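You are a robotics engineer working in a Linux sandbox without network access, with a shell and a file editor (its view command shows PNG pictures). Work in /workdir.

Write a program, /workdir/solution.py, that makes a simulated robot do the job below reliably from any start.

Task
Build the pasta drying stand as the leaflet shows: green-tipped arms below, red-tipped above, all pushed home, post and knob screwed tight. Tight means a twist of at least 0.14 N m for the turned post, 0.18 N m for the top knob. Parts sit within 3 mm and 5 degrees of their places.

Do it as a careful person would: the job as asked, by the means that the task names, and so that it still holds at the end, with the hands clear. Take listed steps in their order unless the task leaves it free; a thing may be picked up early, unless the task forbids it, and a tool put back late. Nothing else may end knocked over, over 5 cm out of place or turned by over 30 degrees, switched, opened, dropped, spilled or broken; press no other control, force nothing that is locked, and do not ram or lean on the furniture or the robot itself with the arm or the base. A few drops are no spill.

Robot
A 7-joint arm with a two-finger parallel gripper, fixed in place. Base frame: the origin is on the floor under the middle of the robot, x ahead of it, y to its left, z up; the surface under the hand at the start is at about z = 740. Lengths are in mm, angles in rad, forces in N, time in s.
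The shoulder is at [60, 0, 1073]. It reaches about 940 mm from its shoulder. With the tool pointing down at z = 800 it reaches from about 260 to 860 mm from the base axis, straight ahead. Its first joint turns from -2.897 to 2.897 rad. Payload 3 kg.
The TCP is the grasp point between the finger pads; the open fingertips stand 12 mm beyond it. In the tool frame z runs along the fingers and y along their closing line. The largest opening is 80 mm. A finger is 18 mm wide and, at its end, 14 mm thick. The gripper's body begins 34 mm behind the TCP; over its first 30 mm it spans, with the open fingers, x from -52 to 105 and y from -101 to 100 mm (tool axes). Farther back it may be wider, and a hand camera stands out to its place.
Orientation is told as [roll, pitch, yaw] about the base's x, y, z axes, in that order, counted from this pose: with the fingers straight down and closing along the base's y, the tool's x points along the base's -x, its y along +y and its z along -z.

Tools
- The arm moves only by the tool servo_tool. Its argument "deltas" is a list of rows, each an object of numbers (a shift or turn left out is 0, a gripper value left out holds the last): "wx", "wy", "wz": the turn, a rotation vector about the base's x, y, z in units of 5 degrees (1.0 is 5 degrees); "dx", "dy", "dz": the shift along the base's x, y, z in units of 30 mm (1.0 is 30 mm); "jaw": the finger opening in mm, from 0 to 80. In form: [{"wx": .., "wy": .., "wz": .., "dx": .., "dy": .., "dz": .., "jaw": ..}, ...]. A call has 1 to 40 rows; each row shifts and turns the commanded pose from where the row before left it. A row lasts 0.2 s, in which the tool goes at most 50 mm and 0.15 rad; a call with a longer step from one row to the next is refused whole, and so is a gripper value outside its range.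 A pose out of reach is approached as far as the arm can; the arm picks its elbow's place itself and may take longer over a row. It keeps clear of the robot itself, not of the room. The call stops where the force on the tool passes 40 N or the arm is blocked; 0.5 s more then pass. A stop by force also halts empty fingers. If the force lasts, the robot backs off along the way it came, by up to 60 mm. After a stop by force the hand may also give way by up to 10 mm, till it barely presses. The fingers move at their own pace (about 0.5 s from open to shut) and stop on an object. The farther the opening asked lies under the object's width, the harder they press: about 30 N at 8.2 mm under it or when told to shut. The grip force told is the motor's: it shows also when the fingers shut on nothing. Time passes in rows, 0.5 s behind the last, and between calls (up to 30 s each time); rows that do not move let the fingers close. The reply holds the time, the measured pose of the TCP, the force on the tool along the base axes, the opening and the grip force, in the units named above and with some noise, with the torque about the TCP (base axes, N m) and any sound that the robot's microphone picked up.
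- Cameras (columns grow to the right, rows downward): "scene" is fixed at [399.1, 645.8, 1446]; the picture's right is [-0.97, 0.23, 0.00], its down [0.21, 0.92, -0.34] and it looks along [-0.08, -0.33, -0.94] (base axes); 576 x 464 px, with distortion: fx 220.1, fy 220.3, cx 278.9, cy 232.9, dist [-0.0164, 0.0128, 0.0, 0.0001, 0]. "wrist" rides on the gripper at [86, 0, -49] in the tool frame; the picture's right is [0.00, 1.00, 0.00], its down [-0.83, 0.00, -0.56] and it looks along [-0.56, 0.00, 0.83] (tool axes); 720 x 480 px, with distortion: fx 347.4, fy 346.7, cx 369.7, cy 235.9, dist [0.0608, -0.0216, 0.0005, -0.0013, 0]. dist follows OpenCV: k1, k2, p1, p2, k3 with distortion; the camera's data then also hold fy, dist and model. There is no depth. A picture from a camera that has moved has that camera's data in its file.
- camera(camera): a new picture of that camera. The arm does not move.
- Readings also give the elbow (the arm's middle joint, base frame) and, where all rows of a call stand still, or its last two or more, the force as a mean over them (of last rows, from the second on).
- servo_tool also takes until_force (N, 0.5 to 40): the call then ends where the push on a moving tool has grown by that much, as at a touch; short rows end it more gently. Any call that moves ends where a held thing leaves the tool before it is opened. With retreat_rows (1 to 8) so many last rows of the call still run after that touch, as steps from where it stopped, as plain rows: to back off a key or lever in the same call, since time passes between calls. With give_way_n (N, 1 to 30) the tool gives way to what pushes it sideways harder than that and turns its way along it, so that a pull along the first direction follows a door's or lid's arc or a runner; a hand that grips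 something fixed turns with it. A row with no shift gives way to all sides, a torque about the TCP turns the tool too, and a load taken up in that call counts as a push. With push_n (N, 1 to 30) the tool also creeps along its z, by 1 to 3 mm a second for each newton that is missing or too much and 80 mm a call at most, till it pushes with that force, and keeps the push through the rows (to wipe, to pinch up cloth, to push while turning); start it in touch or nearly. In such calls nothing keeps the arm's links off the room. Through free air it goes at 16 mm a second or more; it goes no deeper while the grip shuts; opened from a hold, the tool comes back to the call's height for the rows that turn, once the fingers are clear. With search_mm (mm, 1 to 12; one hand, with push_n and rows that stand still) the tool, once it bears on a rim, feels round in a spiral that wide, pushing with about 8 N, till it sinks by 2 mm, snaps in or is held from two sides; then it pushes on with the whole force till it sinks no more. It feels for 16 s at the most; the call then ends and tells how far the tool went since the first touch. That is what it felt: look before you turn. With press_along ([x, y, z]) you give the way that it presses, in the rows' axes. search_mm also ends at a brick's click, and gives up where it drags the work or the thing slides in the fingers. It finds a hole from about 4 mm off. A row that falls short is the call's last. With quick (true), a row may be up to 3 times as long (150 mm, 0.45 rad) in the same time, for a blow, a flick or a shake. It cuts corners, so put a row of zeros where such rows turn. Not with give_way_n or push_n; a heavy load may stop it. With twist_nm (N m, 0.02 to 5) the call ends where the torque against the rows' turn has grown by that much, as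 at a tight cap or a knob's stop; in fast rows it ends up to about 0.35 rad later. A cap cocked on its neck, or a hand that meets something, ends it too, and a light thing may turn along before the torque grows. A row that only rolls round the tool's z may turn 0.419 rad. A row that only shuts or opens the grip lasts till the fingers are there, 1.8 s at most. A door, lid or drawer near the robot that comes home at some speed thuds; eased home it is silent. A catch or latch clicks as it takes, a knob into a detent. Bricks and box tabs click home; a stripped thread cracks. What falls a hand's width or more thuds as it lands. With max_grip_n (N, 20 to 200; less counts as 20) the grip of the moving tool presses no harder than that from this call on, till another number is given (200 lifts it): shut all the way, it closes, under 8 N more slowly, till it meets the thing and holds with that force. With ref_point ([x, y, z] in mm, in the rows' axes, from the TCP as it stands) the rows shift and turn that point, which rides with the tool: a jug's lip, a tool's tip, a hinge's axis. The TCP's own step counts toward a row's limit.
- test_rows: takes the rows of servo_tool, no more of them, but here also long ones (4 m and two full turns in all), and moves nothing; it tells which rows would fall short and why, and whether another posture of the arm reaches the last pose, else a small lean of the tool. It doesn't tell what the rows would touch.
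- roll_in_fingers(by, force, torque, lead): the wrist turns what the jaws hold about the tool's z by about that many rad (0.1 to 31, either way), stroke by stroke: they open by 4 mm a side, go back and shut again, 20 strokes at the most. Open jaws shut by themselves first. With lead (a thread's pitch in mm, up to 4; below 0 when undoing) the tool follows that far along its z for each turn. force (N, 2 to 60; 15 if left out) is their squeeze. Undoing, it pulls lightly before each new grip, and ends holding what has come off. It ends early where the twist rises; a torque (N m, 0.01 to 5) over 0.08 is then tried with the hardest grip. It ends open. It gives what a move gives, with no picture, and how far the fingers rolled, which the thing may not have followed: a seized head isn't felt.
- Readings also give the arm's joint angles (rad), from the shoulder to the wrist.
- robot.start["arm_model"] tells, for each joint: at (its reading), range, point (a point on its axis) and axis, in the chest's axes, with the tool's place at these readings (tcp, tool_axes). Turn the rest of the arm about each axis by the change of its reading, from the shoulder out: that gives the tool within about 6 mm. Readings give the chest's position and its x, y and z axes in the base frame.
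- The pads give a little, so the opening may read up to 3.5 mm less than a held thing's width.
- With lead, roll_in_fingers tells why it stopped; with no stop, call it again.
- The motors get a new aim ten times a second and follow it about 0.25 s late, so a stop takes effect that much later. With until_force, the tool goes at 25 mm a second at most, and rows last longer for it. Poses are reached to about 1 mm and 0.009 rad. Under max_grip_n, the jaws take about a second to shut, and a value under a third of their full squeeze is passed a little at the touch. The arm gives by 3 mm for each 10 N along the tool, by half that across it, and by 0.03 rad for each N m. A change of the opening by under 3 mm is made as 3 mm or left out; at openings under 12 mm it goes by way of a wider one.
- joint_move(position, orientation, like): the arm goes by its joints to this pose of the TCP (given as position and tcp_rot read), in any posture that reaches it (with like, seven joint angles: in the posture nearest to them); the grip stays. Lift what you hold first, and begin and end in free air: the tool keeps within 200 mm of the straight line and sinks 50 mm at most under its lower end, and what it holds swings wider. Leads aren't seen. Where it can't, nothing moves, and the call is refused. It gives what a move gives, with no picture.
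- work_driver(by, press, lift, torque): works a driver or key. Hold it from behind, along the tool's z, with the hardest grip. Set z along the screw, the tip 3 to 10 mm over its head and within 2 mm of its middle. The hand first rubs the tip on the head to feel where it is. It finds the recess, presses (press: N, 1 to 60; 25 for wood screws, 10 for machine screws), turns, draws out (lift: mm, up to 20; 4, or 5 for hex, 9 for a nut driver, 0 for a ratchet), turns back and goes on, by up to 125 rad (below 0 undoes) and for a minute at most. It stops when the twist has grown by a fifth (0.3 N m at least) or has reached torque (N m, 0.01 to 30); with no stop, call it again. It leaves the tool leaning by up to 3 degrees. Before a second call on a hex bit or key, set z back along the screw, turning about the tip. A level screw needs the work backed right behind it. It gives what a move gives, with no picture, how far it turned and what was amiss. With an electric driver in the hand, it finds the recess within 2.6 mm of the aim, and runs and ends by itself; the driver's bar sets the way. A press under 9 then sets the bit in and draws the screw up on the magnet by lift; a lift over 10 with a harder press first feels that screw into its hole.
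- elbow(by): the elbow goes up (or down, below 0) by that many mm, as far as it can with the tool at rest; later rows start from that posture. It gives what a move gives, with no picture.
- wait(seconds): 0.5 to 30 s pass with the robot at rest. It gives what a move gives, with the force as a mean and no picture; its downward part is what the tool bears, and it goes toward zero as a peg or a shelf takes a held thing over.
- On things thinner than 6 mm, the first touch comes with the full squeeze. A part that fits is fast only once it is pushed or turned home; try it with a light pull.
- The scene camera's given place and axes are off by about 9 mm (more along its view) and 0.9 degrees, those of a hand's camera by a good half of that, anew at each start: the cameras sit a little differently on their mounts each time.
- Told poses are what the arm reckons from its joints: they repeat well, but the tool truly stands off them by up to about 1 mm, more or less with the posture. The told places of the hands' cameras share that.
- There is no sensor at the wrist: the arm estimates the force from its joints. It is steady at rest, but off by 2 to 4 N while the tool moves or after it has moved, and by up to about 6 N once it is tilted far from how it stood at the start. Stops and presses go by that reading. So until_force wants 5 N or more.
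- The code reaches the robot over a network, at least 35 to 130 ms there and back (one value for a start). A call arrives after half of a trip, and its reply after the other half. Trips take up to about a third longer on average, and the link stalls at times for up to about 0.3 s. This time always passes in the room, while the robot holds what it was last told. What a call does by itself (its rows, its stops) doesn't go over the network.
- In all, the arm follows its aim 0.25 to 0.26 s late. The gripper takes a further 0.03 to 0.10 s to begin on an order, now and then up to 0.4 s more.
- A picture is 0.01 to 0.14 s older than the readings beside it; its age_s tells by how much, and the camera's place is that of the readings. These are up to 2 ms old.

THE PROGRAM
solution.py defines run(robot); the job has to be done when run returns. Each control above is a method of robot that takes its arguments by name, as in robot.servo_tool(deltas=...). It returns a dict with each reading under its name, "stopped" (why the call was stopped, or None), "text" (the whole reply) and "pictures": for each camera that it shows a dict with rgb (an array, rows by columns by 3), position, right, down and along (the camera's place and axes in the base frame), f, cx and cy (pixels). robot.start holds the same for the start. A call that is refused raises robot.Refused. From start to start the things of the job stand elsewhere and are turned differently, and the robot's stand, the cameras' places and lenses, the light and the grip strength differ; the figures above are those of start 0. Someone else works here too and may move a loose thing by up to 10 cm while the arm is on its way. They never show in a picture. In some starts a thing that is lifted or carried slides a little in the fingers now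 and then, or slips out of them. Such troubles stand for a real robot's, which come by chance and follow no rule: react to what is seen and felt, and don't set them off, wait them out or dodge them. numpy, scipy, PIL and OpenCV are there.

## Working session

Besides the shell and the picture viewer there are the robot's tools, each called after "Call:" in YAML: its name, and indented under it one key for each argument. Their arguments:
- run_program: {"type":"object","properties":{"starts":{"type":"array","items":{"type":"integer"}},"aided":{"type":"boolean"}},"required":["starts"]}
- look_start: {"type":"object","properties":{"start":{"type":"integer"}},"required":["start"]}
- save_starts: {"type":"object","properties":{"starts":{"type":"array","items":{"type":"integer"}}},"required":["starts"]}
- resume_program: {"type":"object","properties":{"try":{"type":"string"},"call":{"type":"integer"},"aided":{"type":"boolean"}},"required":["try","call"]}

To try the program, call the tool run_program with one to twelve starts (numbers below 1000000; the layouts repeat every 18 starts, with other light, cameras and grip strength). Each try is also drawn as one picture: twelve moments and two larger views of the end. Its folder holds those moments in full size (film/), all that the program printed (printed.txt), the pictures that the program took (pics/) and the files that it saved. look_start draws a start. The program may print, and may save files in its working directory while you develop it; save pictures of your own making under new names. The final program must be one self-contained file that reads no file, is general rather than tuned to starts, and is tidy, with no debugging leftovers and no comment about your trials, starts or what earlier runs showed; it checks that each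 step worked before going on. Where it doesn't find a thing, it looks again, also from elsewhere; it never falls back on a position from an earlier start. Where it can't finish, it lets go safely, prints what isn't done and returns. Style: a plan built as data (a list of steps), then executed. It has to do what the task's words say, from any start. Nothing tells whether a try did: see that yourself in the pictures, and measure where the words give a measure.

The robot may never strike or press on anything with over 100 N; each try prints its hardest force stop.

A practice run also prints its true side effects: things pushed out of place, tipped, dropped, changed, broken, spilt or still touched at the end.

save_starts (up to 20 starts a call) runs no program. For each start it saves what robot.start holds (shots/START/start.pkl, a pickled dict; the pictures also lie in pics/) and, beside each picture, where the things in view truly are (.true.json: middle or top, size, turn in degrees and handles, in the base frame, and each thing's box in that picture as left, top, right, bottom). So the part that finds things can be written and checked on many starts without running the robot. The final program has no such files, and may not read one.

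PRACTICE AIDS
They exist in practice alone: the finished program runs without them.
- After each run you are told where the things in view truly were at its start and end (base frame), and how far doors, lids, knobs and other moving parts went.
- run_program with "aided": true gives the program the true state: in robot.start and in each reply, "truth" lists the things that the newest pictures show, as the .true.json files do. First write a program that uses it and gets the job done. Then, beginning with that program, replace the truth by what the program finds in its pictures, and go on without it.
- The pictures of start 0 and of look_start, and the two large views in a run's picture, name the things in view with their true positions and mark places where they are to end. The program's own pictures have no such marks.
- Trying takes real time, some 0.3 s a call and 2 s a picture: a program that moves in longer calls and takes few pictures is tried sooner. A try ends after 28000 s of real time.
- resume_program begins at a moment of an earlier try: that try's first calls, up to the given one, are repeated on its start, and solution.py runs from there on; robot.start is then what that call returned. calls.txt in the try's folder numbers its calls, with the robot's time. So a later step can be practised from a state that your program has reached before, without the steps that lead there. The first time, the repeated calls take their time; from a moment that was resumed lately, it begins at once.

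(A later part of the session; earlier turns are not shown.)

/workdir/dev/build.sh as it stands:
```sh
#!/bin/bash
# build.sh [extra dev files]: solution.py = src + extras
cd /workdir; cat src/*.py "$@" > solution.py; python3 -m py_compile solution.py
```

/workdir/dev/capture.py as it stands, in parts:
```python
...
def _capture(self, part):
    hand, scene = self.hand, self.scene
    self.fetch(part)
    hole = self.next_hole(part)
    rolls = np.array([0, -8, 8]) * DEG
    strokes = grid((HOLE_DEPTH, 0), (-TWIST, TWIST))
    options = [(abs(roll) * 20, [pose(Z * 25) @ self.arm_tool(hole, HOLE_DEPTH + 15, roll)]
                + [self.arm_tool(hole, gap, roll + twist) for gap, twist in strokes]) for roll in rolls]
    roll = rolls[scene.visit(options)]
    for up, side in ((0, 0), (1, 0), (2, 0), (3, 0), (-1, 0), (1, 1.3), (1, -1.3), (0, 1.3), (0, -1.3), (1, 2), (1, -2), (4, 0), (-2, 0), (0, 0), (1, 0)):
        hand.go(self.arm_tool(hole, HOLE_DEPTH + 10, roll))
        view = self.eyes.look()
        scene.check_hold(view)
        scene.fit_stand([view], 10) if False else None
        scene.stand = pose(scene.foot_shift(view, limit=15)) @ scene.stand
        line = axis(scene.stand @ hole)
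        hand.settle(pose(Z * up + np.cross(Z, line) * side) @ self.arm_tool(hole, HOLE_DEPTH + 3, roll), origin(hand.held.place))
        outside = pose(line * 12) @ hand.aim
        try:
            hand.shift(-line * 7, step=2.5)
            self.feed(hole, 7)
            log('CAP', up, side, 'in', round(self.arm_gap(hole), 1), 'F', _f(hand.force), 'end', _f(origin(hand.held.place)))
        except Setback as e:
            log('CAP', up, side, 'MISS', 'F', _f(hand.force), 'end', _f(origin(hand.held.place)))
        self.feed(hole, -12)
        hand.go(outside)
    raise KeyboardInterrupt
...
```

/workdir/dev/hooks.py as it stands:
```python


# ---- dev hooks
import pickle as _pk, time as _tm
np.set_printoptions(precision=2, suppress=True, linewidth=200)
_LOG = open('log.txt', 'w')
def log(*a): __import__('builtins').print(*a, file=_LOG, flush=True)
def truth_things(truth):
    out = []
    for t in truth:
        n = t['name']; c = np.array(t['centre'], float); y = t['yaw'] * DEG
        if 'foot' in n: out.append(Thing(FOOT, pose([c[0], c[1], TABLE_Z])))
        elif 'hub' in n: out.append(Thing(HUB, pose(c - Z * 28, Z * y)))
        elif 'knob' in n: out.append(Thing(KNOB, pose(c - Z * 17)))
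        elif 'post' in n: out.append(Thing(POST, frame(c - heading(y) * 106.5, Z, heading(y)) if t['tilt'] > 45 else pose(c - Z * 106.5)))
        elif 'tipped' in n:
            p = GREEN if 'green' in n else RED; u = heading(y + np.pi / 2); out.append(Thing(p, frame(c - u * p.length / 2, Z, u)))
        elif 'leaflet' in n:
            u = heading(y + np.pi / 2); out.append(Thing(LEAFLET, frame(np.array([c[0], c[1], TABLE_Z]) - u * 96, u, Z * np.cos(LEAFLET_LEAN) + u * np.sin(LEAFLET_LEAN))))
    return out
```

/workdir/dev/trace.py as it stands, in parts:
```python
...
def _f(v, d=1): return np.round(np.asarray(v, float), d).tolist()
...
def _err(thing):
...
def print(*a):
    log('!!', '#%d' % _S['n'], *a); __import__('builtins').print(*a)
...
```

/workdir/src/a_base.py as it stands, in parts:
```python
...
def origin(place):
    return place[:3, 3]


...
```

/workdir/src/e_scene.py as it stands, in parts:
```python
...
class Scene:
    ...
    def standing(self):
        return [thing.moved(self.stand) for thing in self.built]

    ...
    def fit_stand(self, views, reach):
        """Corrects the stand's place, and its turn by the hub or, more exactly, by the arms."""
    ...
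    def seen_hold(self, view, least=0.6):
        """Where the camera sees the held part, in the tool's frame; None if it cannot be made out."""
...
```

```bash
cd /workdir && f() { awk "/== $2/{f=1} /== $3/{f=0} f" runs/$1/log.txt | grep -vE "sweep|survey|inspect|locate|stand [13]" | sed -e 's/ unseen//; s/true gap None.*//; s/foot None.*//' | cut -c1-165; }; echo 322; f 047_start322 'push red-tipped arm 2' 'push red-tipped arm 3'; echo 313; f 047_start313 'push red-tipped arm 4' 'check that the post'; echo 305; f 047_start305 'push red-tipped arm 2' 'check that the post'
```

```text
322
== push red-tipped arm 2 home #457 t 969.1
   hover #461 red-t [-82.0, 0.0, 0.0] lean [0.0, 0.0, -1.0] open 26 cost 0
   hold #473 {'wo': 0.95, 're': 0.98} end [-81.6, 0.0, 0.1] seen [-80.8, 0.1, 0.2] pitch 0.0 gap 11.2 23.2
   hold #480 {'wo': 0.28, 're': 0.88} end [-81.6, 0.0, 0.1] seen [-82.9, 1.0, 1.2] pitch 0.0 gap 10.9 23.3
   foot #480 {'br': 0.98} shift [-0.3, 0.5] F [2.4, 0.3, 2.0]
   hold #484 {'wo': 0.32, 're': 0.89} end [-81.6, 0.0, 0.1] seen [-80.8, -0.2, 1.6] pitch 0.0 gap 10.9 23.2
   foot #484 {'br': 0.81} shift [3.3, -2.9] F [-4.3, 4.2, 3.0]
   x arm_gap #484 {'br': 0.81}
!! #487 Setback in 'push red-tipped arm 2 home': the arm missed its hole
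   hold #506 {'wo': 0.27, 're': 0.94} end [-81.6, 0.0, 0.1] seen [-82.6, 1.0, 2.9] pitch 0.0 gap 10.9 23.1
   foot #506 {'br': 0.98} shift [-0.1, -0.1] F [0.8, 0.6, 2.3]
   hold #515 {'wo': 0.28, 're': 0.91} end [-81.6, 0.0, 2.9] seen [-80.4, -0.0, 3.0] pitch -0.0 gap 10.6 23.4
   foot #515 {'br': 0.92} shift [2.8, -1.7] F [-5.6, 4.8, 3.5]
   x arm_gap #515 {'br': 0.92}
!! #518 Setback in 'push red-tipped arm 2 home': the arm missed its hole
     #520 joint_move {} p [584.8, -116.3, 1050.4] F [0.0, -1.3, 2.5] T [0.02, -0.05, -0.06] gap 0.0 [] the held thing left the tool; the comman ['heard: thud']
   x lay_down #520 {'br': 0.92}
!! #520 Setback in 'push red-tipped arm 2 home': the red-tipped arm slipped out of the fingers
   examine #541 red-t {'wo': 0.81, 're': 0.92} [453.7, -70.0, 746.0]
   hover #542 red-t [-82.0, -0.0, 7.0] lean [0.0, 0.0, -1.0] open 26 cost 15
   hold #551 {'wo': 0.89, 're': 0.81} end [-81.8, -0.0, 7.2] seen [-80.9, -0.1, 6.9] pitch 0.0 gap 10.9 23.0
   hold #558 {'wo': 0.27, 're': 0.89} end [-81.8, -0.0, 7.2] seen [-82.1, 0.5, 8.0] pitch -0.0 gap 10.9 22.9
   foot #558 {'br': 0.98} shift [-0.0, 0.1] F [1.4, 2.0, 2.6]
   hold #567 {'wo': 0.28, 're': 0.92} end [-81.8, 0.0, 7.2] seen [-80.8, -0.2, 8.8] pitch 0.0 gap 10.9 23.2
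   foot #567 {'br': 0.85} shift [3.2, -1.9] F [-4.0, 3.7, 4.1]
   x arm_gap #567 {'br': 0.85}
!! #570 Setback in 'push red-tipped arm 2 home': the arm missed its hole
     #575 servo_tool {'until_force': 8} p [479.0, -334.0, 754.5] F [0.2, 0.3, 2.4] T [0.0, -0.15, 0.05] gap 10.9 [] stopped in row 6: the force on the tool  []
   laid #577 [474.2, -350.2, 747.3]
   hover #591 red-t [-82.0, 0.0, 7.0] lean [0.0, 0.0, -1.0] open 26 cost 15
   hold #603 {'wo': 0.86, 're': 0.93} end [-82.6, -0.0, 7.3] seen [-82.1, -0.6, 7.4] pitch 0.0 gap 10.9 23.3
   hold #610 {'wo': 0.36, 're': 0.93} end [-82.6, -0.0, 7.3] seen [-82.2, -0.4, 7.5] pitch 0.0 gap 10.9 22.8
   foot #610 {'br': 0.99} shift [0.0, 0.1] F [1.0, 0.7, 1.5]
   hold #614 {'wo': 0.34, 're': 0.98} end [-82.6, 0.0, 7.3] seen [-82.4, 0.1, 7.9] pitch -0.0 gap 10.9 22.7
   foot #614 {'br': 1.0} shift [-0.0, -0.1] F [2.5, 1.8, 0.3]
   arm_gap 10.1
   gauge #621 {'re': 0.99} gap -0.1 
313
== push red-tipped arm 4 home #560 t 1116.7
   hover #561 red-t [-82.0, 0.0, 0.0] lean [0.0, 0.0, -1.0] open 26 cost 0
   hold #573 {'wo': 1.0, 're': 0.94} end [-82.2, 0.0, 0.3] seen [-81.4, -0.0, 0.2] pitch -0.0 gap 11.0 29.9
   hold #580 {'wo': 0.82, 're': 1.0} end [-82.2, 0.0, 0.3] seen [-81.2, -0.2, 17.4] pitch 7.5 gap 11.0 30.4
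     #586 servo_tool {'until_force': 8} p [549.4, 275.9, 770.0] F [-0.5, -0.6, -2.2] T [-0.09, -0.19, 0.13] gap 11.0 [] stopped in row 6: the force on the tool  []
   laid #588 [536.8, 263.3, 763.5]
!! #588 Setback in 'push red-tipped arm 4 home': the red-tipped arm slid in the fingers, and needs a new grip
   hover #604 red-t [-82.0, 0.0, 0.0] lean [0.0, 0.0, -1.0] open 26 cost 0
   hold #616 {'wo': 1.0, 're': 0.95} end [-81.4, -0.0, -0.8] seen [-81.0, 0.0, -0.8] pitch 0.0 gap 11.0 30.5
   hold #623 {'wo': 0.96, 're': 1.0} end [-81.4, -0.0, -0.8] seen [-82.0, -0.3, -0.2] pitch 0.0 gap 11.0 30.0
   foot #623 {'br': 1.0} shift [-0.0, 0.2] F [0.3, 2.2, -2.1]
   hold #630 {'wo': 0.95, 're': 1.0} end [-81.4, 0.0, -0.8] seen [-81.2, -0.0, 0.2] pitch 0.0 gap 11.0 29.7
   foot #630 {'br': 0.82} shift [-3.9, 0.5] F [5.9, -0.6, -1.7]
   x arm_gap #630 {'br': 0.82}
!! #633 Setback in 'push red-tipped arm 4 home': the arm missed its hole
     #638 servo_tool {'until_force': 8} p [548.8, 275.0, 765.0] F [-1.6, 0.5, 0.6] T [-0.12, -0.18, -0.01] gap 11.0 [] stopped in row 6: the force on the tool  []
   laid #640 [537.2, 263.4, 765.6]
   hover #654 red-t [-82.0, 0.0, 0.0] lean [0.0, 0.0, -1.0] open 26 cost 0
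   hold #666 {'wo': 1.0, 're': 0.94} end [-82.0, 0.0, 0.7] seen [-81.4, 0.3, 0.6] pitch -0.0 gap 11.0 29.6
   hold #673 {'wo': 0.97, 're': 1.0} end [-82.0, 0.0, 0.7] seen [-81.8, 0.2, 1.0] pitch -0.0 gap 11.0 30.0
   foot #673 {'br': 0.99} shift [-0.1, -0.0] F [-0.3, 0.4, -0.5]
   hold #678 {'wo': 0.95, 're': 0.98} end [-82.0, 0.0, 0.7] seen [-82.0, -0.6, 1.0] pitch 0.0 gap 11.0 30.0
   foot #678 {'br': 0.99} shift [0.1, -0.1] F [-1.9, 1.2, -1.7]
   arm_gap 9.8
   gauge #685 {'re': 1.0} gap -0.5 
305
== push red-tipped arm 2 home #456 t 970.0
   hover #458 red-t [-82.0, 0.0, 0.0] lean [0.0, 0.0, -1.0] open 26 cost 0
   hold #465 {'re': 1.0, 'wo': 0.81} end [-82.1, -0.0, 0.2] seen [-80.9, -0.2, 0.6] pitch -0.0 gap 10.8 43.0
   hold #472 {'re': 0.95, 'wo': 1.0} end [-82.1, -0.0, 0.2] seen [-81.2, -0.3, 0.9] pitch -0.0 gap 10.8 42.9
   foot #472 {'br': 0.95} shift [-0.2, -0.2] F [-0.9, 0.5, -1.3]
   hold #477 {'re': 0.93, 'wo': 0.95} end [-82.1, 0.0, 0.2] seen [-81.6, -0.7, 0.9] pitch -0.0 gap 10.8 42.7
   foot #477 {'br': 0.97} shift [0.0, 0.0] F [-0.9, 1.2, 0.4]
   arm_gap 10.7
   gauge #484 {'re': 0.98, 'wo': 0.81} gap 1.2 
== push red-tipped arm 3 home #484 t 1022.5
   hover #486 red-t [-82.0, 0.0, 0.0] lean [0.0, 0.0, -1.0] open 26 cost 0
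   hold #498 {'re': 0.99, 'wo': 1.0} end [-82.4, -0.0, -0.2] seen [-81.1, -0.5, 0.2] pitch 0.0 gap 10.8 43.4
   hold #505 {'re': 0.96, 'wo': 0.87} end [-82.4, -0.0, -0.2] seen [-81.6, -0.7, 0.6] pitch -0.0 gap 10.8 42.9
   foot #505 {'br': 1.0} shift [-0.0, 0.4] F [-0.8, 1.4, -1.3]
   hold #509 {'re': 0.98, 'wo': 0.92} end [-82.4, 0.0, -0.2] seen [-81.2, -0.2, 1.1] pitch 0.0 gap 10.8 43.5
   foot #509 {'br': 0.87} shift [2.2, 2.0] F [-4.4, -3.5, -0.4]
   arm_gap 14.3
     #512 servo_tool {'max_grip_n': 200} p [281.6, 385.7, 945.8] F [-0.1, 0.9, 1.0] T [-0.15, -0.09, 0.05] gap 25.8 []  ['heard: thud']
   x gauge #516 {'re': 0.0}
!! #516 Setback in 'push red-tipped arm 3 home': a red-tipped arm is missing from its hole
   hover #532 red-t [-82.0, 0.0, 0.0] lean [0.0, 0.0, -1.0] open 26 cost 0
   hold #544 {'re': 0.98, 'wo': 0.95} end [-82.5, -0.0, -0.3] seen [-81.5, -0.2, 0.1] pitch 0.0 gap 10.8 43.0
   hold #552 {'re': 0.97, 'wo': 0.95} end [-82.5, -0.0, -0.3] seen [-81.7, -0.2, 0.3] pitch 0.0 gap 10.8 43.1
   foot #552 {'br': 0.99} shift [-0.1, -0.2] F [-1.0, 1.0, -1.0]
   hold #557 {'re': 0.95, 'wo': 0.81} end [-82.5, 0.0, -0.3] seen [-82.0, -0.4, 0.3] pitch -0.0 gap 10.8 42.9
   foot #557 {'br': 0.98} shift [0.2, 0.3] F [-0.3, 0.5, -1.9]
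   arm_gap 10.6
   gauge #564 {'re': 1.0, 'wo': 0.86} gap -0.4 
== push red-tipped arm 4 home #564 t 1156.3
!! #564 Setback in 'push red-tipped arm 4 home': no red-tipped arm is to be seen
   examine #585 red-t {'re': 1.0, 'wo': 0.82} [243.0, 322.7, 746.0]
   x hover #585 {'re': 1.0, 'wo': 0.82}
   x hover #585 {'re': 1.0, 'wo': 0.82}
   foot #587 {'br': 0.96} shift [-0.5, -0.0] F [0.1, 0.3, -1.3]
!! #608 Setback in 'push red-tipped arm 4 home': the hand cannot get at a red-tipped arm
   hover #630 red-t [-82.0, 0.0, 7.0] lean [0.0, 0.0, -1.0] open 26 cost 15
   hold #641 {'re': 0.95, 'wo': 0.75} end [-81.9, -0.0, 6.9] seen [-81.0, 0.1, 7.2] pitch -0.0 gap 10.8 43.2
   hold #650 {'re': 0.93, 'wo': 0.85} end [-81.9, -0.0, 6.9] seen [-81.2, -0.2, 7.3] pitch -0.0 gap 10.8 43.0
   foot #650 {'br': 0.98} shift [-0.3, -0.1] F [-0.4, 1.1, -0.9]
   hold #657 {'re': 0.93, 'wo': 0.87} end [-81.9, 0.0, 6.9] seen [-81.6, -0.4, 7.5] pitch 0.0 gap 10.8 43.4
   foot #657 {'br': 0.98} shift [0.1, -0.2] F [-0.5, 0.3, -1.0]
   arm_gap 10.9
   gauge #664 {'re': 0.98, 'wo': 0.86} gap 0.9 
```

```bash
cd /workdir && python3 - <<'EOF'
import glob,re,numpy as np
for f in sorted(glob.glob('runs/0[34]*/log.txt')):
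    if int(f[5:8])<39: continue
    t=open(f).read(); head=t.split('== check that all')[0]
    g=re.findall(r"gauge #\d+ \{.*?\} gap (\S+) .*?true gap (\S+)",head)
    if not g: continue
    grip=np.median([float(x) for x in re.findall(r"hold #.* gap \S+ (\S+)",t)] or [0])
    m=np.array([float(a) for a,b in g]); tr=[float(b) for a,b in g if b!='None']
    print(f[5:17],'grip %2.0f'%grip,'seen',' '.join('%4.1f'%x for x in m[:10]),'| true max %.1f mean %.1f'%(max(tr),np.mean(tr)) if tr else '')
EOF
```

```text
039_start104 grip 28 seen -0.7 -0.7 -1.0 -1.2 -0.5 -0.1 -0.6 -0.9 | true max -0.2 mean -0.3
039_start107 grip 29 seen -1.0 -0.2 -0.2 -0.6  0.1 -0.1  0.3 -0.6 | true max 0.1 mean -0.5
039_start108 grip 43 seen -0.9 -1.1  0.7 -0.6 -0.1  0.2  0.5  0.0 | true max 0.3 mean -0.1
039_start110 grip 45 seen -0.0 -1.8 -0.4 -1.0 -1.2 -1.8 -1.5 -2.1 | true max 0.5 mean -0.1
039_start111 grip 30 seen  0.6 -1.4 -0.7 -1.0 -0.6  0.0 -0.8 -0.5 | true max 1.4 mean 0.1
039_start113 grip 33 seen  0.7 -0.8 -0.6 -0.3 -0.2  1.1 -0.7  0.0 | true max 0.8 mean -0.2
040_start112 grip 45 seen  0.1 -0.9 -0.4 -1.2 -0.6  0.1 -0.9 -0.1 | true max 0.2 mean -0.5
040_start114 grip 40 seen -0.8 -1.1 -0.7 -1.0 -0.5 -0.5 -1.1 -1.2 | true max 0.2 mean -0.6
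040_start115 grip 41 seen -1.4 -1.6 -0.1 -1.1 -0.7 -1.2 -0.6 -2.6 | true max -0.3 mean -0.6
040_start116 grip 33 seen -0.7 -0.3 -0.9 -0.9 -0.4 -0.9 -1.4 -1.2 | true max 0.6 mean -0.1
040_start117 grip 39 seen -1.2 -0.6 -1.5 -1.0 -0.7 -0.7 -1.0 -1.5 | true max 0.1 mean -0.3
040_start118 grip 35 seen -0.8 -0.1 -1.2 -0.4  0.1 -0.4 -0.1 -0.9 | true max 0.4 mean -0.3
040_start120 grip 37 seen  0.3 -0.4 -1.4 -0.8 -0.7 -0.8 -0.5 -1.2 | true max 1.4 mean -0.2
040_start122 grip 21 seen -0.7 -0.8 -1.6 -0.5 -0.6 -0.1 -0.7 -1.3 | true max -0.2 mean -0.4
041_start199 grip 35 seen -1.0 -0.4 -1.6 -0.2 -0.2 -0.6 -0.7 | true max 0.2 mean -0.3
041_start203 grip 28 seen  0.4 -0.2 -1.6 -0.3  0.4  0.5  0.2 -0.6 | true max 1.1 mean -0.3
041_start206 grip 37 seen -0.7 -1.2 -1.0 -1.2 -1.3 -1.3 -1.4 -1.4 | true max 0.0 mean -0.4
041_start211 grip 33 seen -0.1 -0.8 -0.2 -0.1  0.4  0.5 -0.3 -0.8 | true max -0.3 mean -0.5
046_start300 grip 29 seen -0.4 -0.8 -1.2 -0.5 -0.6  1.0  0.0 -0.2 
046_start301 grip 37 seen -1.0 -0.7 -0.3 -0.3  0.3  0.6 -0.6 -0.5 
046_start302 grip 28 seen -0.0 -0.4 -0.7 -0.7 -0.9  0.1 -0.6 -0.6 
046_start303 grip 25 seen  1.3 -1.3 -0.2 -0.5 -1.2 -0.2 -0.3 -0.5 
046_start304 grip 23 seen -1.1 -1.3 -1.4 -1.1 -1.2 -0.7 -1.8 -1.4 
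046_start305 grip 43 seen -0.7 -0.3 -1.0 -0.3 
047_start305 grip 43 seen -0.6 -0.3 -1.0 -0.2 -0.5  1.2 -0.4  0.9 
047_start308 grip 30 seen -1.2 -1.7 -0.8 -0.9 -1.2 -1.2 -1.0 -1.5 
047_start313 grip 30 seen -0.0 -1.5 -0.6 -0.7  0.1  1.1 -0.8 -0.5 
047_start316 grip 24 seen  0.9  1.5 -0.2 -0.6 -0.3 -1.0  0.7 -0.4 
047_start318 grip 27 seen -0.3  0.3 -1.6 -1.2 -1.7 -1.0 -0.9 -0.7 
047_start322 grip 23 seen -0.6 -0.9 -1.0 -0.8  0.0 -0.1  0.4 -0.5 
```

```bash
cd /workdir
python3 - <<'EOF'
import re
s=open('dev/capture.py').read()
s=re.sub(r"RESUME = .*","RESUME = ('047_start322', 'push red-tipped arm 2 home')",s)
s=re.sub(r"for up, side in \(.*\):","for up, side in ((1, 0), (0, 0), (-1, 0), (2, 0), (.5, 1.5), (.5, -1.5), (1, 0), (0, 0), (-2, 0), (3, 0), (.5, 2.5), (.5, -2.5)):",s)
s=s.replace("        scene.fit_stand([view], 10) if False else None\n","        log('SEEN', _f(origin(scene.seen_hold(view, 0))), 'hub', _err(scene.standing[2]))\n")
open('dev/capture.py','w').write(s)
EOF
dev/build.sh dev/hooks.py dev/trace.py dev/capture.py
```

```text
(no output)
```

Call:
resume_program:
  try: "047_start322"
  call: 457
  aided: true

```text
start 322: the program ran to its end; ended at 1279 s after 151 calls; force stops 0; side effects: none; picture: runs/048_start322/film.png
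truly, at the start (base frame, mm): marble foot middle [466.0, 109.0, 758.0], turned -151.0 degrees; arm hub middle [626.0, -54.0, 768.0], turned 170.0 degrees; long green-tipped arm middle [565.0, 543.0, 764.0], turned -90.0 degrees; long green-tipped arm middle [565.0, 501.0, 764.0], turned -90.0 degrees; long green-tipped arm middle [565.0, 459.0, 764.0], turned -90.0 degrees; long green-tipped arm middle [565.0, 417.0, 764.0], turned -90.0 degrees; short red-tipped arm middle [565.0, -117.0, 764.0], turned -90.0 degrees; short red-tipped arm middle [565.0, -159.0, 764.0], turned -90.0 degrees; short red-tipped arm middle [565.0, -201.0, 764.0], turned -90.0 degrees; short red-tipped arm middle [565.0, -243.0, 764.0], turned -90.0 degrees; turned post middle [629.0, 56.0, 758.0], turned -135.0 degrees; top knob middle [606.0, 324.0, 757.0], turned 43.0 degrees
truly, at the end (base frame, mm): marble foot middle [565.0, 168.0, 758.0], turned -149.0 degrees; arm hub middle [565.0, 168.0, 935.0], turned -167.0 degrees; long green-tipped arm middle [545.0, 258.0, 921.0], turned 13.0 degrees; long green-tipped arm middle [656.0, 189.0, 921.0], turned -77.0 degrees; long green-tipped arm middle [475.0, 147.0, 921.0], turned 103.0 degrees; long green-tipped arm middle [587.0, 78.0, 921.0], turned -166.0 degrees; short red-tipped arm middle [604.0, 230.0, 943.0], turned -123.0 degrees; short red-tipped arm middle [544.0, -153.0, 768.0], turned 126.0 degrees; short red-tipped arm middle [565.0, -201.0, 764.0], turned -90.0 degrees; short red-tipped arm middle [565.0, -243.0, 764.0], turned -90.0 degrees; turned post middle [565.0, 168.0, 869.0], turned 92.0 degrees; top knob middle [565.0, 168.0, 980.0], turned 23.0 degrees
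Setback in 'push red-tipped arm 2 home': done
The hand could not withdraw: the red-tipped arm slipped out of the fingers
Not done: push red-tipped arm 2 home; push red-tipped arm 3 home; push red-tipped arm 4 home; check that the post and the knob are still tight; check that all the arms are still home
```

```bash
cd /workdir && cat > dev/cap.sh <<'EOF'
grep -E "SEEN|CAP" runs/$1*/log.txt | paste - - | sed -e 's/tilt [^\t]*//' | cut -c1-170
EOF
bash dev/cap.sh 048; sed -i "s/^RESUME = .*/RESUME = ('047_start316', 'push green-tipped arm 1 home')/" dev/capture.py; dev/build.sh dev/hooks.py dev/trace.py dev/capture.py
```

```text
SEEN [-82.7, 0.8, 1.0] hub err [-0.5, -0.2, 0.0] yaw -0.2 	CAP 1 0 MISS F [-4.9, 4.5, 3.7] end [-81.9, 0.0, 0.2]
SEEN [-80.9, 0.8, 1.1] hub err [-0.5, 0.2, 0.0] yaw -0.2 	CAP 0 0 MISS F [-4.7, 4.1, 2.0] end [-81.9, 0.0, 0.2]
SEEN [-79.0, -0.2, 5.0] hub err [-0.5, -0.2, 0.0] yaw -0.2 	CAP -1 0 in 8.6 F [0.6, 0.5, 3.1] end [-79.5, 0.0, 0.6]
SEEN [-79.8, -0.1, 1.3] hub err [0.1, -0.5, 0.0] yaw -0.2 	CAP 2 0 in 9.4 F [-0.1, 1.6, 3.5] end [-79.5, 0.0, 0.6]
SEEN [-79.5, 0.0, 1.7] hub err [0.1, -0.5, 0.0] yaw -0.2 	CAP 0.5 1.5 in 9.1 F [1.6, 4.7, 1.8] end [-79.5, 0.0, 0.6]
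SEEN [-79.4, -0.1, 2.2] hub err [1.0, -0.5, 0.0] yaw -1.2 	CAP 0.5 -1.5 in 10.0 F [0.8, 1.3, 1.1] end [-79.5, 0.0, 3.5]
SEEN [-78.5, 0.0, 3.6] hub err [0.2, -0.4, 0.0] yaw -1.2 	CAP 1 0 MISS F [-4.5, 4.4, 3.4] end [-77.9, 0.0, -3.5]
SEEN [-78.1, -0.6, -3.1] hub err [-0.7, -0.4, 0.0] yaw -0.2 	CAP 0 0 in 9.2 F [0.1, 0.2, 2.6] end [-77.9, 0.0, -3.5]
SEEN [-77.9, 0.0, -3.5] hub err [-0.3, 0.2, 0.0] yaw -0.2 	CAP -2 0 in 10.4 F [0.9, 3.0, 3.3] end [-77.9, 0.0, -3.5]
SEEN [-76.1, -0.2, -3.5] hub err [-0.7, -0.1, 0.0] yaw -0.2 	CAP 3 0 MISS F [-3.0, 1.8, 3.1] end [-74.7, 0.0, -9.0]
SEEN [-74.9, -0.1, -8.5] hub err [-0.5, -1.0, 0.0] yaw -0.2 	CAP 0.5 2.5 in 8.7 F [2.1, 0.9, 2.2] end [-74.7, 0.0, -9.0]
SEEN [-74.6, -0.1, -8.3] hub err [0.6, 1.5, 0.0] yaw -2.2 	CAP 0.5 -2.5 in 8.5 F [-1.8, -0.6, 2.0] end [-74.7, 0.0, -9.0]
```

Call:
resume_program:
  try: "047_start316"
  call: 291
  aided: true

```text
start 316: the program ran to its end; ended at 1020 s after 158 calls; force stops 0; side effects: none; picture: runs/049_start316/film.png
truly, at the start (base frame, mm): marble foot middle [327.0, 364.0, 758.0], turned -35.0 degrees; arm hub middle [382.0, 542.0, 768.0], turned -57.0 degrees; long green-tipped arm middle [122.0, 748.0, 764.0], turned -45.0 degrees; long green-tipped arm middle [151.0, 718.0, 764.0], turned -45.0 degrees; long green-tipped arm middle [181.0, 689.0, 764.0], turned -45.0 degrees; long green-tipped arm middle [211.0, 659.0, 764.0], turned -45.0 degrees; short red-tipped arm middle [588.0, 281.0, 764.0], turned -45.0 degrees; short red-tipped arm middle [618.0, 252.0, 764.0], turned -45.0 degrees; short red-tipped arm middle [648.0, 222.0, 764.0], turned -45.0 degrees; short red-tipped arm middle [677.0, 192.0, 764.0], turned -45.0 degrees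; turned post middle [313.0, 588.0, 758.0], turned -132.0 degrees; top knob middle [550.0, 355.0, 757.0], turned 43.0 degrees
truly, at the end (base frame, mm): marble foot middle [333.0, 457.0, 758.0], turned -33.0 degrees; arm hub middle [333.0, 457.0, 935.0], turned -36.0 degrees; long green-tipped arm middle [122.0, 748.0, 764.0], turned -45.0 degrees; long green-tipped arm middle [151.0, 718.0, 764.0], turned -45.0 degrees; long green-tipped arm middle [181.0, 689.0, 764.0], turned -45.0 degrees; long green-tipped arm middle [211.0, 659.0, 764.0], turned -45.0 degrees; short red-tipped arm middle [588.0, 281.0, 764.0], turned -45.0 degrees; short red-tipped arm middle [618.0, 252.0, 764.0], turned -45.0 degrees; short red-tipped arm middle [648.0, 222.0, 764.0], turned -45.0 degrees; short red-tipped arm middle [677.0, 192.0, 764.0], turned -45.0 degrees; turned post middle [333.0, 457.0, 869.0], turned 113.0 degrees; top knob middle [333.0, 457.0, 980.0], turned 18.0 degrees
Setback in 'push green-tipped arm 1 home': done
Not done: push green-tipped arm 1 home; push green-tipped arm 2 home; push green-tipped arm 3 home; push green-tipped arm 4 home; push red-tipped arm 1 home; push red-tipped arm 2 home; push red-tipped arm 3 home; push red-tipped arm 4 home; check that the post and the knob are still tight; check that all the arms are still home
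```

```bash
cd /workdir && bash dev/cap.sh 049; echo; grep -E "hold #|CAP" runs/048_start322/log.txt | cut -c1-150 | head -12; grep -E "hold #|CAP" runs/049_start316/log.txt | cut -c1-150 | head -12
```

```text
SEEN [-86.0, 0.7, 3.2] hub err [-0.3, -0.7, 0.0] yaw 0.5 	CAP 1 0 MISS F [4.8, -1.8, 0.4] end [-85.1, 0.0, -3.3]
SEEN [-84.7, 0.9, -3.4] hub err [0.9, -0.2, 0.0] yaw 0.5 	CAP 0 0 in 9.5 F [2.8, -1.5, -0.9] end [-85.1, 0.0, -3.3]
SEEN [-84.6, 1.0, -3.4] hub err [0.4, 0.2, 0.0] yaw 0.5 	CAP -1 0 in 9.2 F [3.7, 0.2, 1.2] end [-85.1, 0.0, -3.3]
SEEN [-84.7, 0.8, -2.5] hub err [0.2, -0.1, 0.0] yaw 0.5 	CAP 2 0 MISS F [4.0, -2.2, -0.7] end [-83.5, 0.0, -8.5]
SEEN [-83.8, 1.1, -4.2] hub err [1.2, -1.3, 0.0] yaw 0.5 	CAP 0.5 1.5 in 11.0 F [1.2, -3.7, 0.1] end [-83.8, 0.0, -4.3]
SEEN [-82.5, 1.6, -4.6] hub err [0.6, -0.3, 0.0] yaw 0.5 	CAP 0.5 -1.5 in 10.5 F [1.4, 0.1, 0.3] end [-83.8, 0.0, -4.3]
SEEN [-82.5, 1.1, -3.9] hub err [0.5, -0.1, 0.0] yaw 0.5 	CAP 1 0 in 9.6 F [2.3, -0.8, 0.3] end [-83.8, 0.0, -4.3]
SEEN [-83.1, 1.1, 2.4] hub err [0.4, -0.0, 0.0] yaw 0.5 	CAP 0 0 in 10.8 F [3.0, -2.2, 0.9] end [-83.1, 0.0, 2.4]
SEEN [-83.1, 0.7, 2.9] hub err [0.5, -0.0, 0.0] yaw 0.5 	CAP -2 0 in 13.4 F [3.9, -1.1, 0.4] end [-83.1, 0.0, 4.6]
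SEEN [-82.9, 0.7, -0.1] hub err [2.3, -1.7, 0.0] yaw 0.5 	CAP 3 0 MISS F [3.7, -2.6, -1.4] end [-81.6, 0.0, -5.8]
SEEN [-81.4, 0.8, -5.4] hub err [0.9, -0.6, 0.0] yaw 0.5 	CAP 0.5 2.5 in 10.8 F [1.6, -0.7, -1.1] end [-81.6, 0.0, -5.8]
SEEN [-80.3, 1.0, -7.1] hub err [-1.2, -1.6, 0.0] yaw -0.5 	CAP 0.5 -2.5 in 10.6 F [3.4, -0.3, 0.7] end [-81.6, 0.0, -5.8]

   hold #475 {'re': 0.97, 'wo': 0.93} end [-81.9, 0.0, 0.2] seen [-81.0, -0.5, 0.1] pitch -0.0 err [0.6, 0.6, -0.2] yaw 0.1 tilt 90.0/90 gap 11.2 23.0
   hold #482 {'re': 0.87, 'wo': 0.32} end [-81.9, 0.0, 0.2] seen [-82.7, 0.8, 1.0] pitch -0.0 err [1.3, 0.1, 1.2] yaw 0.3 tilt 90.2/86 gap 10.9 23.0
   hold #482 {'re': 0.87, 'wo': 0.32} end [-81.9, 0.0, 0.2] seen [-82.7, 0.8, 1.0] pitch -0.0 err [1.3, 0.1, 1.2] yaw 0.3 tilt 90.2/86 gap 10.9 23.0
   hold #486 {'re': 0.9, 'wo': 0.29} end [-81.9, 0.0, 0.2] seen [-81.1, -0.1, 1.4] pitch -0.0 err [0.1, -0.6, -0.2] yaw -0.1 tilt 90.0/89 gap 11.2 23.
CAP 1 0 MISS F [-4.9, 4.5, 3.7] end [-81.9, 0.0, 0.2]
   hold #491 {'re': 0.93, 'wo': 0.07} end [-81.9, 0.0, 0.2] seen [-80.9, 0.8, 1.1] pitch 0.0 err [-0.2, -0.1, 0.9] yaw 0.5 tilt 90.0/87 gap 10.9 23.2
   hold #491 {'re': 0.93, 'wo': 0.07} end [-81.9, 0.0, 0.2] seen [-80.9, 0.8, 1.1] pitch 0.0 err [-0.2, -0.1, 0.9] yaw 0.5 tilt 90.0/87 gap 10.9 23.2
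   hold #497 {'re': 0.9, 'wo': 0.29} end [-81.9, 0.0, 0.2] seen [-79.9, -0.0, 1.6] pitch -0.0 err [0.1, -0.1, -0.3] yaw 0.2 tilt 90.3/90 gap 10.9 22.6
CAP 0 0 MISS F [-4.7, 4.1, 2.0] end [-81.9, 0.0, 0.2]
   hold #502 {'re': 0.88, 'wo': 0.17} end [-81.9, 0.0, 0.2] seen [-79.0, -0.2, 5.0] pitch 2.2 err [-0.8, -0.3, -1.0] yaw 0.0 tilt 87.8/88 gap 10.9 23.
   hold #502 {'re': 0.88, 'wo': 0.14} end [-79.0, 0.0, 5.0] seen [-79.0, -0.2, 5.0] pitch -0.0 err [-0.8, -0.3, -1.0] yaw 0.0 tilt 87.8/88 gap 10.9 23
   hold #511 {'re': 0.98, 'wo': 0.29} end [-79.0, 0.0, 5.0] seen [-79.5, 0.9, 0.6] pitch -2.7 err [-0.2, -0.5, 0.3] yaw 0.4 tilt 92.7/91 gap 10.9 22.5
   hold #307 {'wo': 0.94, 'gr': 0.98} end [-86.3, 0.0, 0.7] seen [-85.6, 0.9, 1.7] pitch 0.0 err [1.2, -0.4, -1.4] yaw -0.3 tilt 89.9/90 gap 11.0 24.7
   hold #314 {'wo': 0.71, 'gr': 1.0} end [-86.3, 0.0, 0.7] seen [-86.0, 0.7, 3.2] pitch -0.0 err [0.0, -1.5, -1.4] yaw -0.5 tilt 90.0/90 gap 10.7 23.9
   hold #314 {'wo': 0.71, 'gr': 1.0} end [-86.3, 0.0, 3.2] seen [-86.0, 0.7, 3.2] pitch -0.0 err [-0.0, -1.4, -1.4] yaw -0.5 tilt 90.0/90 gap 10.7 23.
   hold #319 {'wo': 0.7, 'gr': 0.99} end [-86.3, 0.0, 3.2] seen [-85.1, 0.7, -3.3] pitch -4.4 err [-0.2, -1.7, -1.4] yaw -0.7 tilt 94.1/94 gap 10.7 23
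CAP 1 0 MISS F [4.8, -1.8, 0.4] end [-85.1, 0.0, -3.3]
   hold #324 {'wo': 0.82, 'gr': 1.0} end [-85.1, 0.0, -3.3] seen [-84.7, 0.9, -3.4] pitch 0.0 err [0.0, -1.7, -1.3] yaw -0.6 tilt 89.9/90 gap 10.7 23.
   hold #324 {'wo': 0.82, 'gr': 1.0} end [-85.1, 0.0, -3.3] seen [-84.7, 0.9, -3.4] pitch 0.0 err [0.0, -1.7, -1.3] yaw -0.6 tilt 89.9/90 gap 10.7 23.
   hold #332 {'wo': 0.74, 'gr': 1.0} end [-85.1, 0.0, -3.3] seen [-84.5, 0.7, -3.7] pitch -0.0 err [-0.1, -1.6, -0.2] yaw -0.6 tilt 89.9/89 gap 10.7 2
CAP 0 0 in 9.5 F [2.8, -1.5, -0.9] end [-85.1, 0.0, -3.3]
   hold #337 {'wo': 0.82, 'gr': 1.0} end [-85.1, 0.0, -3.3] seen [-84.6, 1.0, -3.4] pitch 0.0 err [-0.3, -2.1, -0.7] yaw -0.5 tilt 89.7/89 gap 10.7 24
   hold #337 {'wo': 0.82, 'gr': 1.0} end [-85.1, 0.0, -3.3] seen [-84.6, 1.0, -3.4] pitch 0.0 err [-0.3, -2.1, -0.7] yaw -0.5 tilt 89.7/89 gap 10.7 24
   hold #344 {'wo': 0.78, 'gr': 1.0} end [-85.1, 0.0, -3.3] seen [-84.6, 0.4, -2.3] pitch 0.0 err [0.1, -1.8, -2.2] yaw -0.9 tilt 89.8/90 gap 10.7 23.
```

```bash
cd /workdir && python3 - <<'EOF'
import glob,re,collections
st=collections.defaultdict(list)
for f in sorted(glob.glob('runs/0[34]*/log.txt')):
    if not 39<=int(f[5:8])<=41: continue
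    L=open(f).read().split('\n')
    for i,l in enumerate(L[:-2]):
        m=re.match(r"   hold #(\d+) \{(.*?)\} end \[(\S+), \S+, (\S+)\] seen \[(\S+), (\S+), (\S+)\] pitch (\S+) err \[\S+, \S+, (\S+)\] yaw \S+ tilt (\S+)/(\d+) gap \S+ (\S+)",l)
        if m and L[i+1].startswith('   foot') and L[i+2].startswith('   hold'):
            col='red' if "'re'" in m[2] else 'green'
            st[col,round(float(m[3])/6)*6].append((int(m[11]),float(m[10]),float(m[7])-float(m[4]),float(m[9]),float(m[12])))
import numpy as np
for k,v in sorted(st.items()):
    v=np.array(v); print(k,len(v),'true tilt',sorted(collections.Counter(v[:,0].astype(int).tolist()).items()),'seen dz med %.1f'%np.median(v[:,2]),'z err mean %.1f sd %.1f'%(v[:,3].mean(),v[:,3].std()))
EOF
```

```text
('green', -84) 64 true tilt [(89, 2), (90, 62)] seen dz med 0.7 z err mean -0.7 sd 0.4
('green', -78) 8 true tilt [(90, 8)] seen dz med 0.9 z err mean -0.8 sd 0.6
('red', -108) 1 true tilt [(89, 1)] seen dz med 1.4 z err mean -0.6 sd 0.0
('red', -102) 1 true tilt [(90, 1)] seen dz med -1.1 z err mean -0.8 sd 0.0
('red', -90) 1 true tilt [(90, 1)] seen dz med 0.8 z err mean -1.1 sd 0.0
('red', -84) 70 true tilt [(82, 1), (86, 2), (87, 1), (88, 2), (89, 3), (90, 61)] seen dz med 0.6 z err mean -0.5 sd 0.4
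('red', -78) 5 true tilt [(87, 1), (88, 1), (90, 3)] seen dz med 0.8 z err mean -0.5 sd 0.6
```

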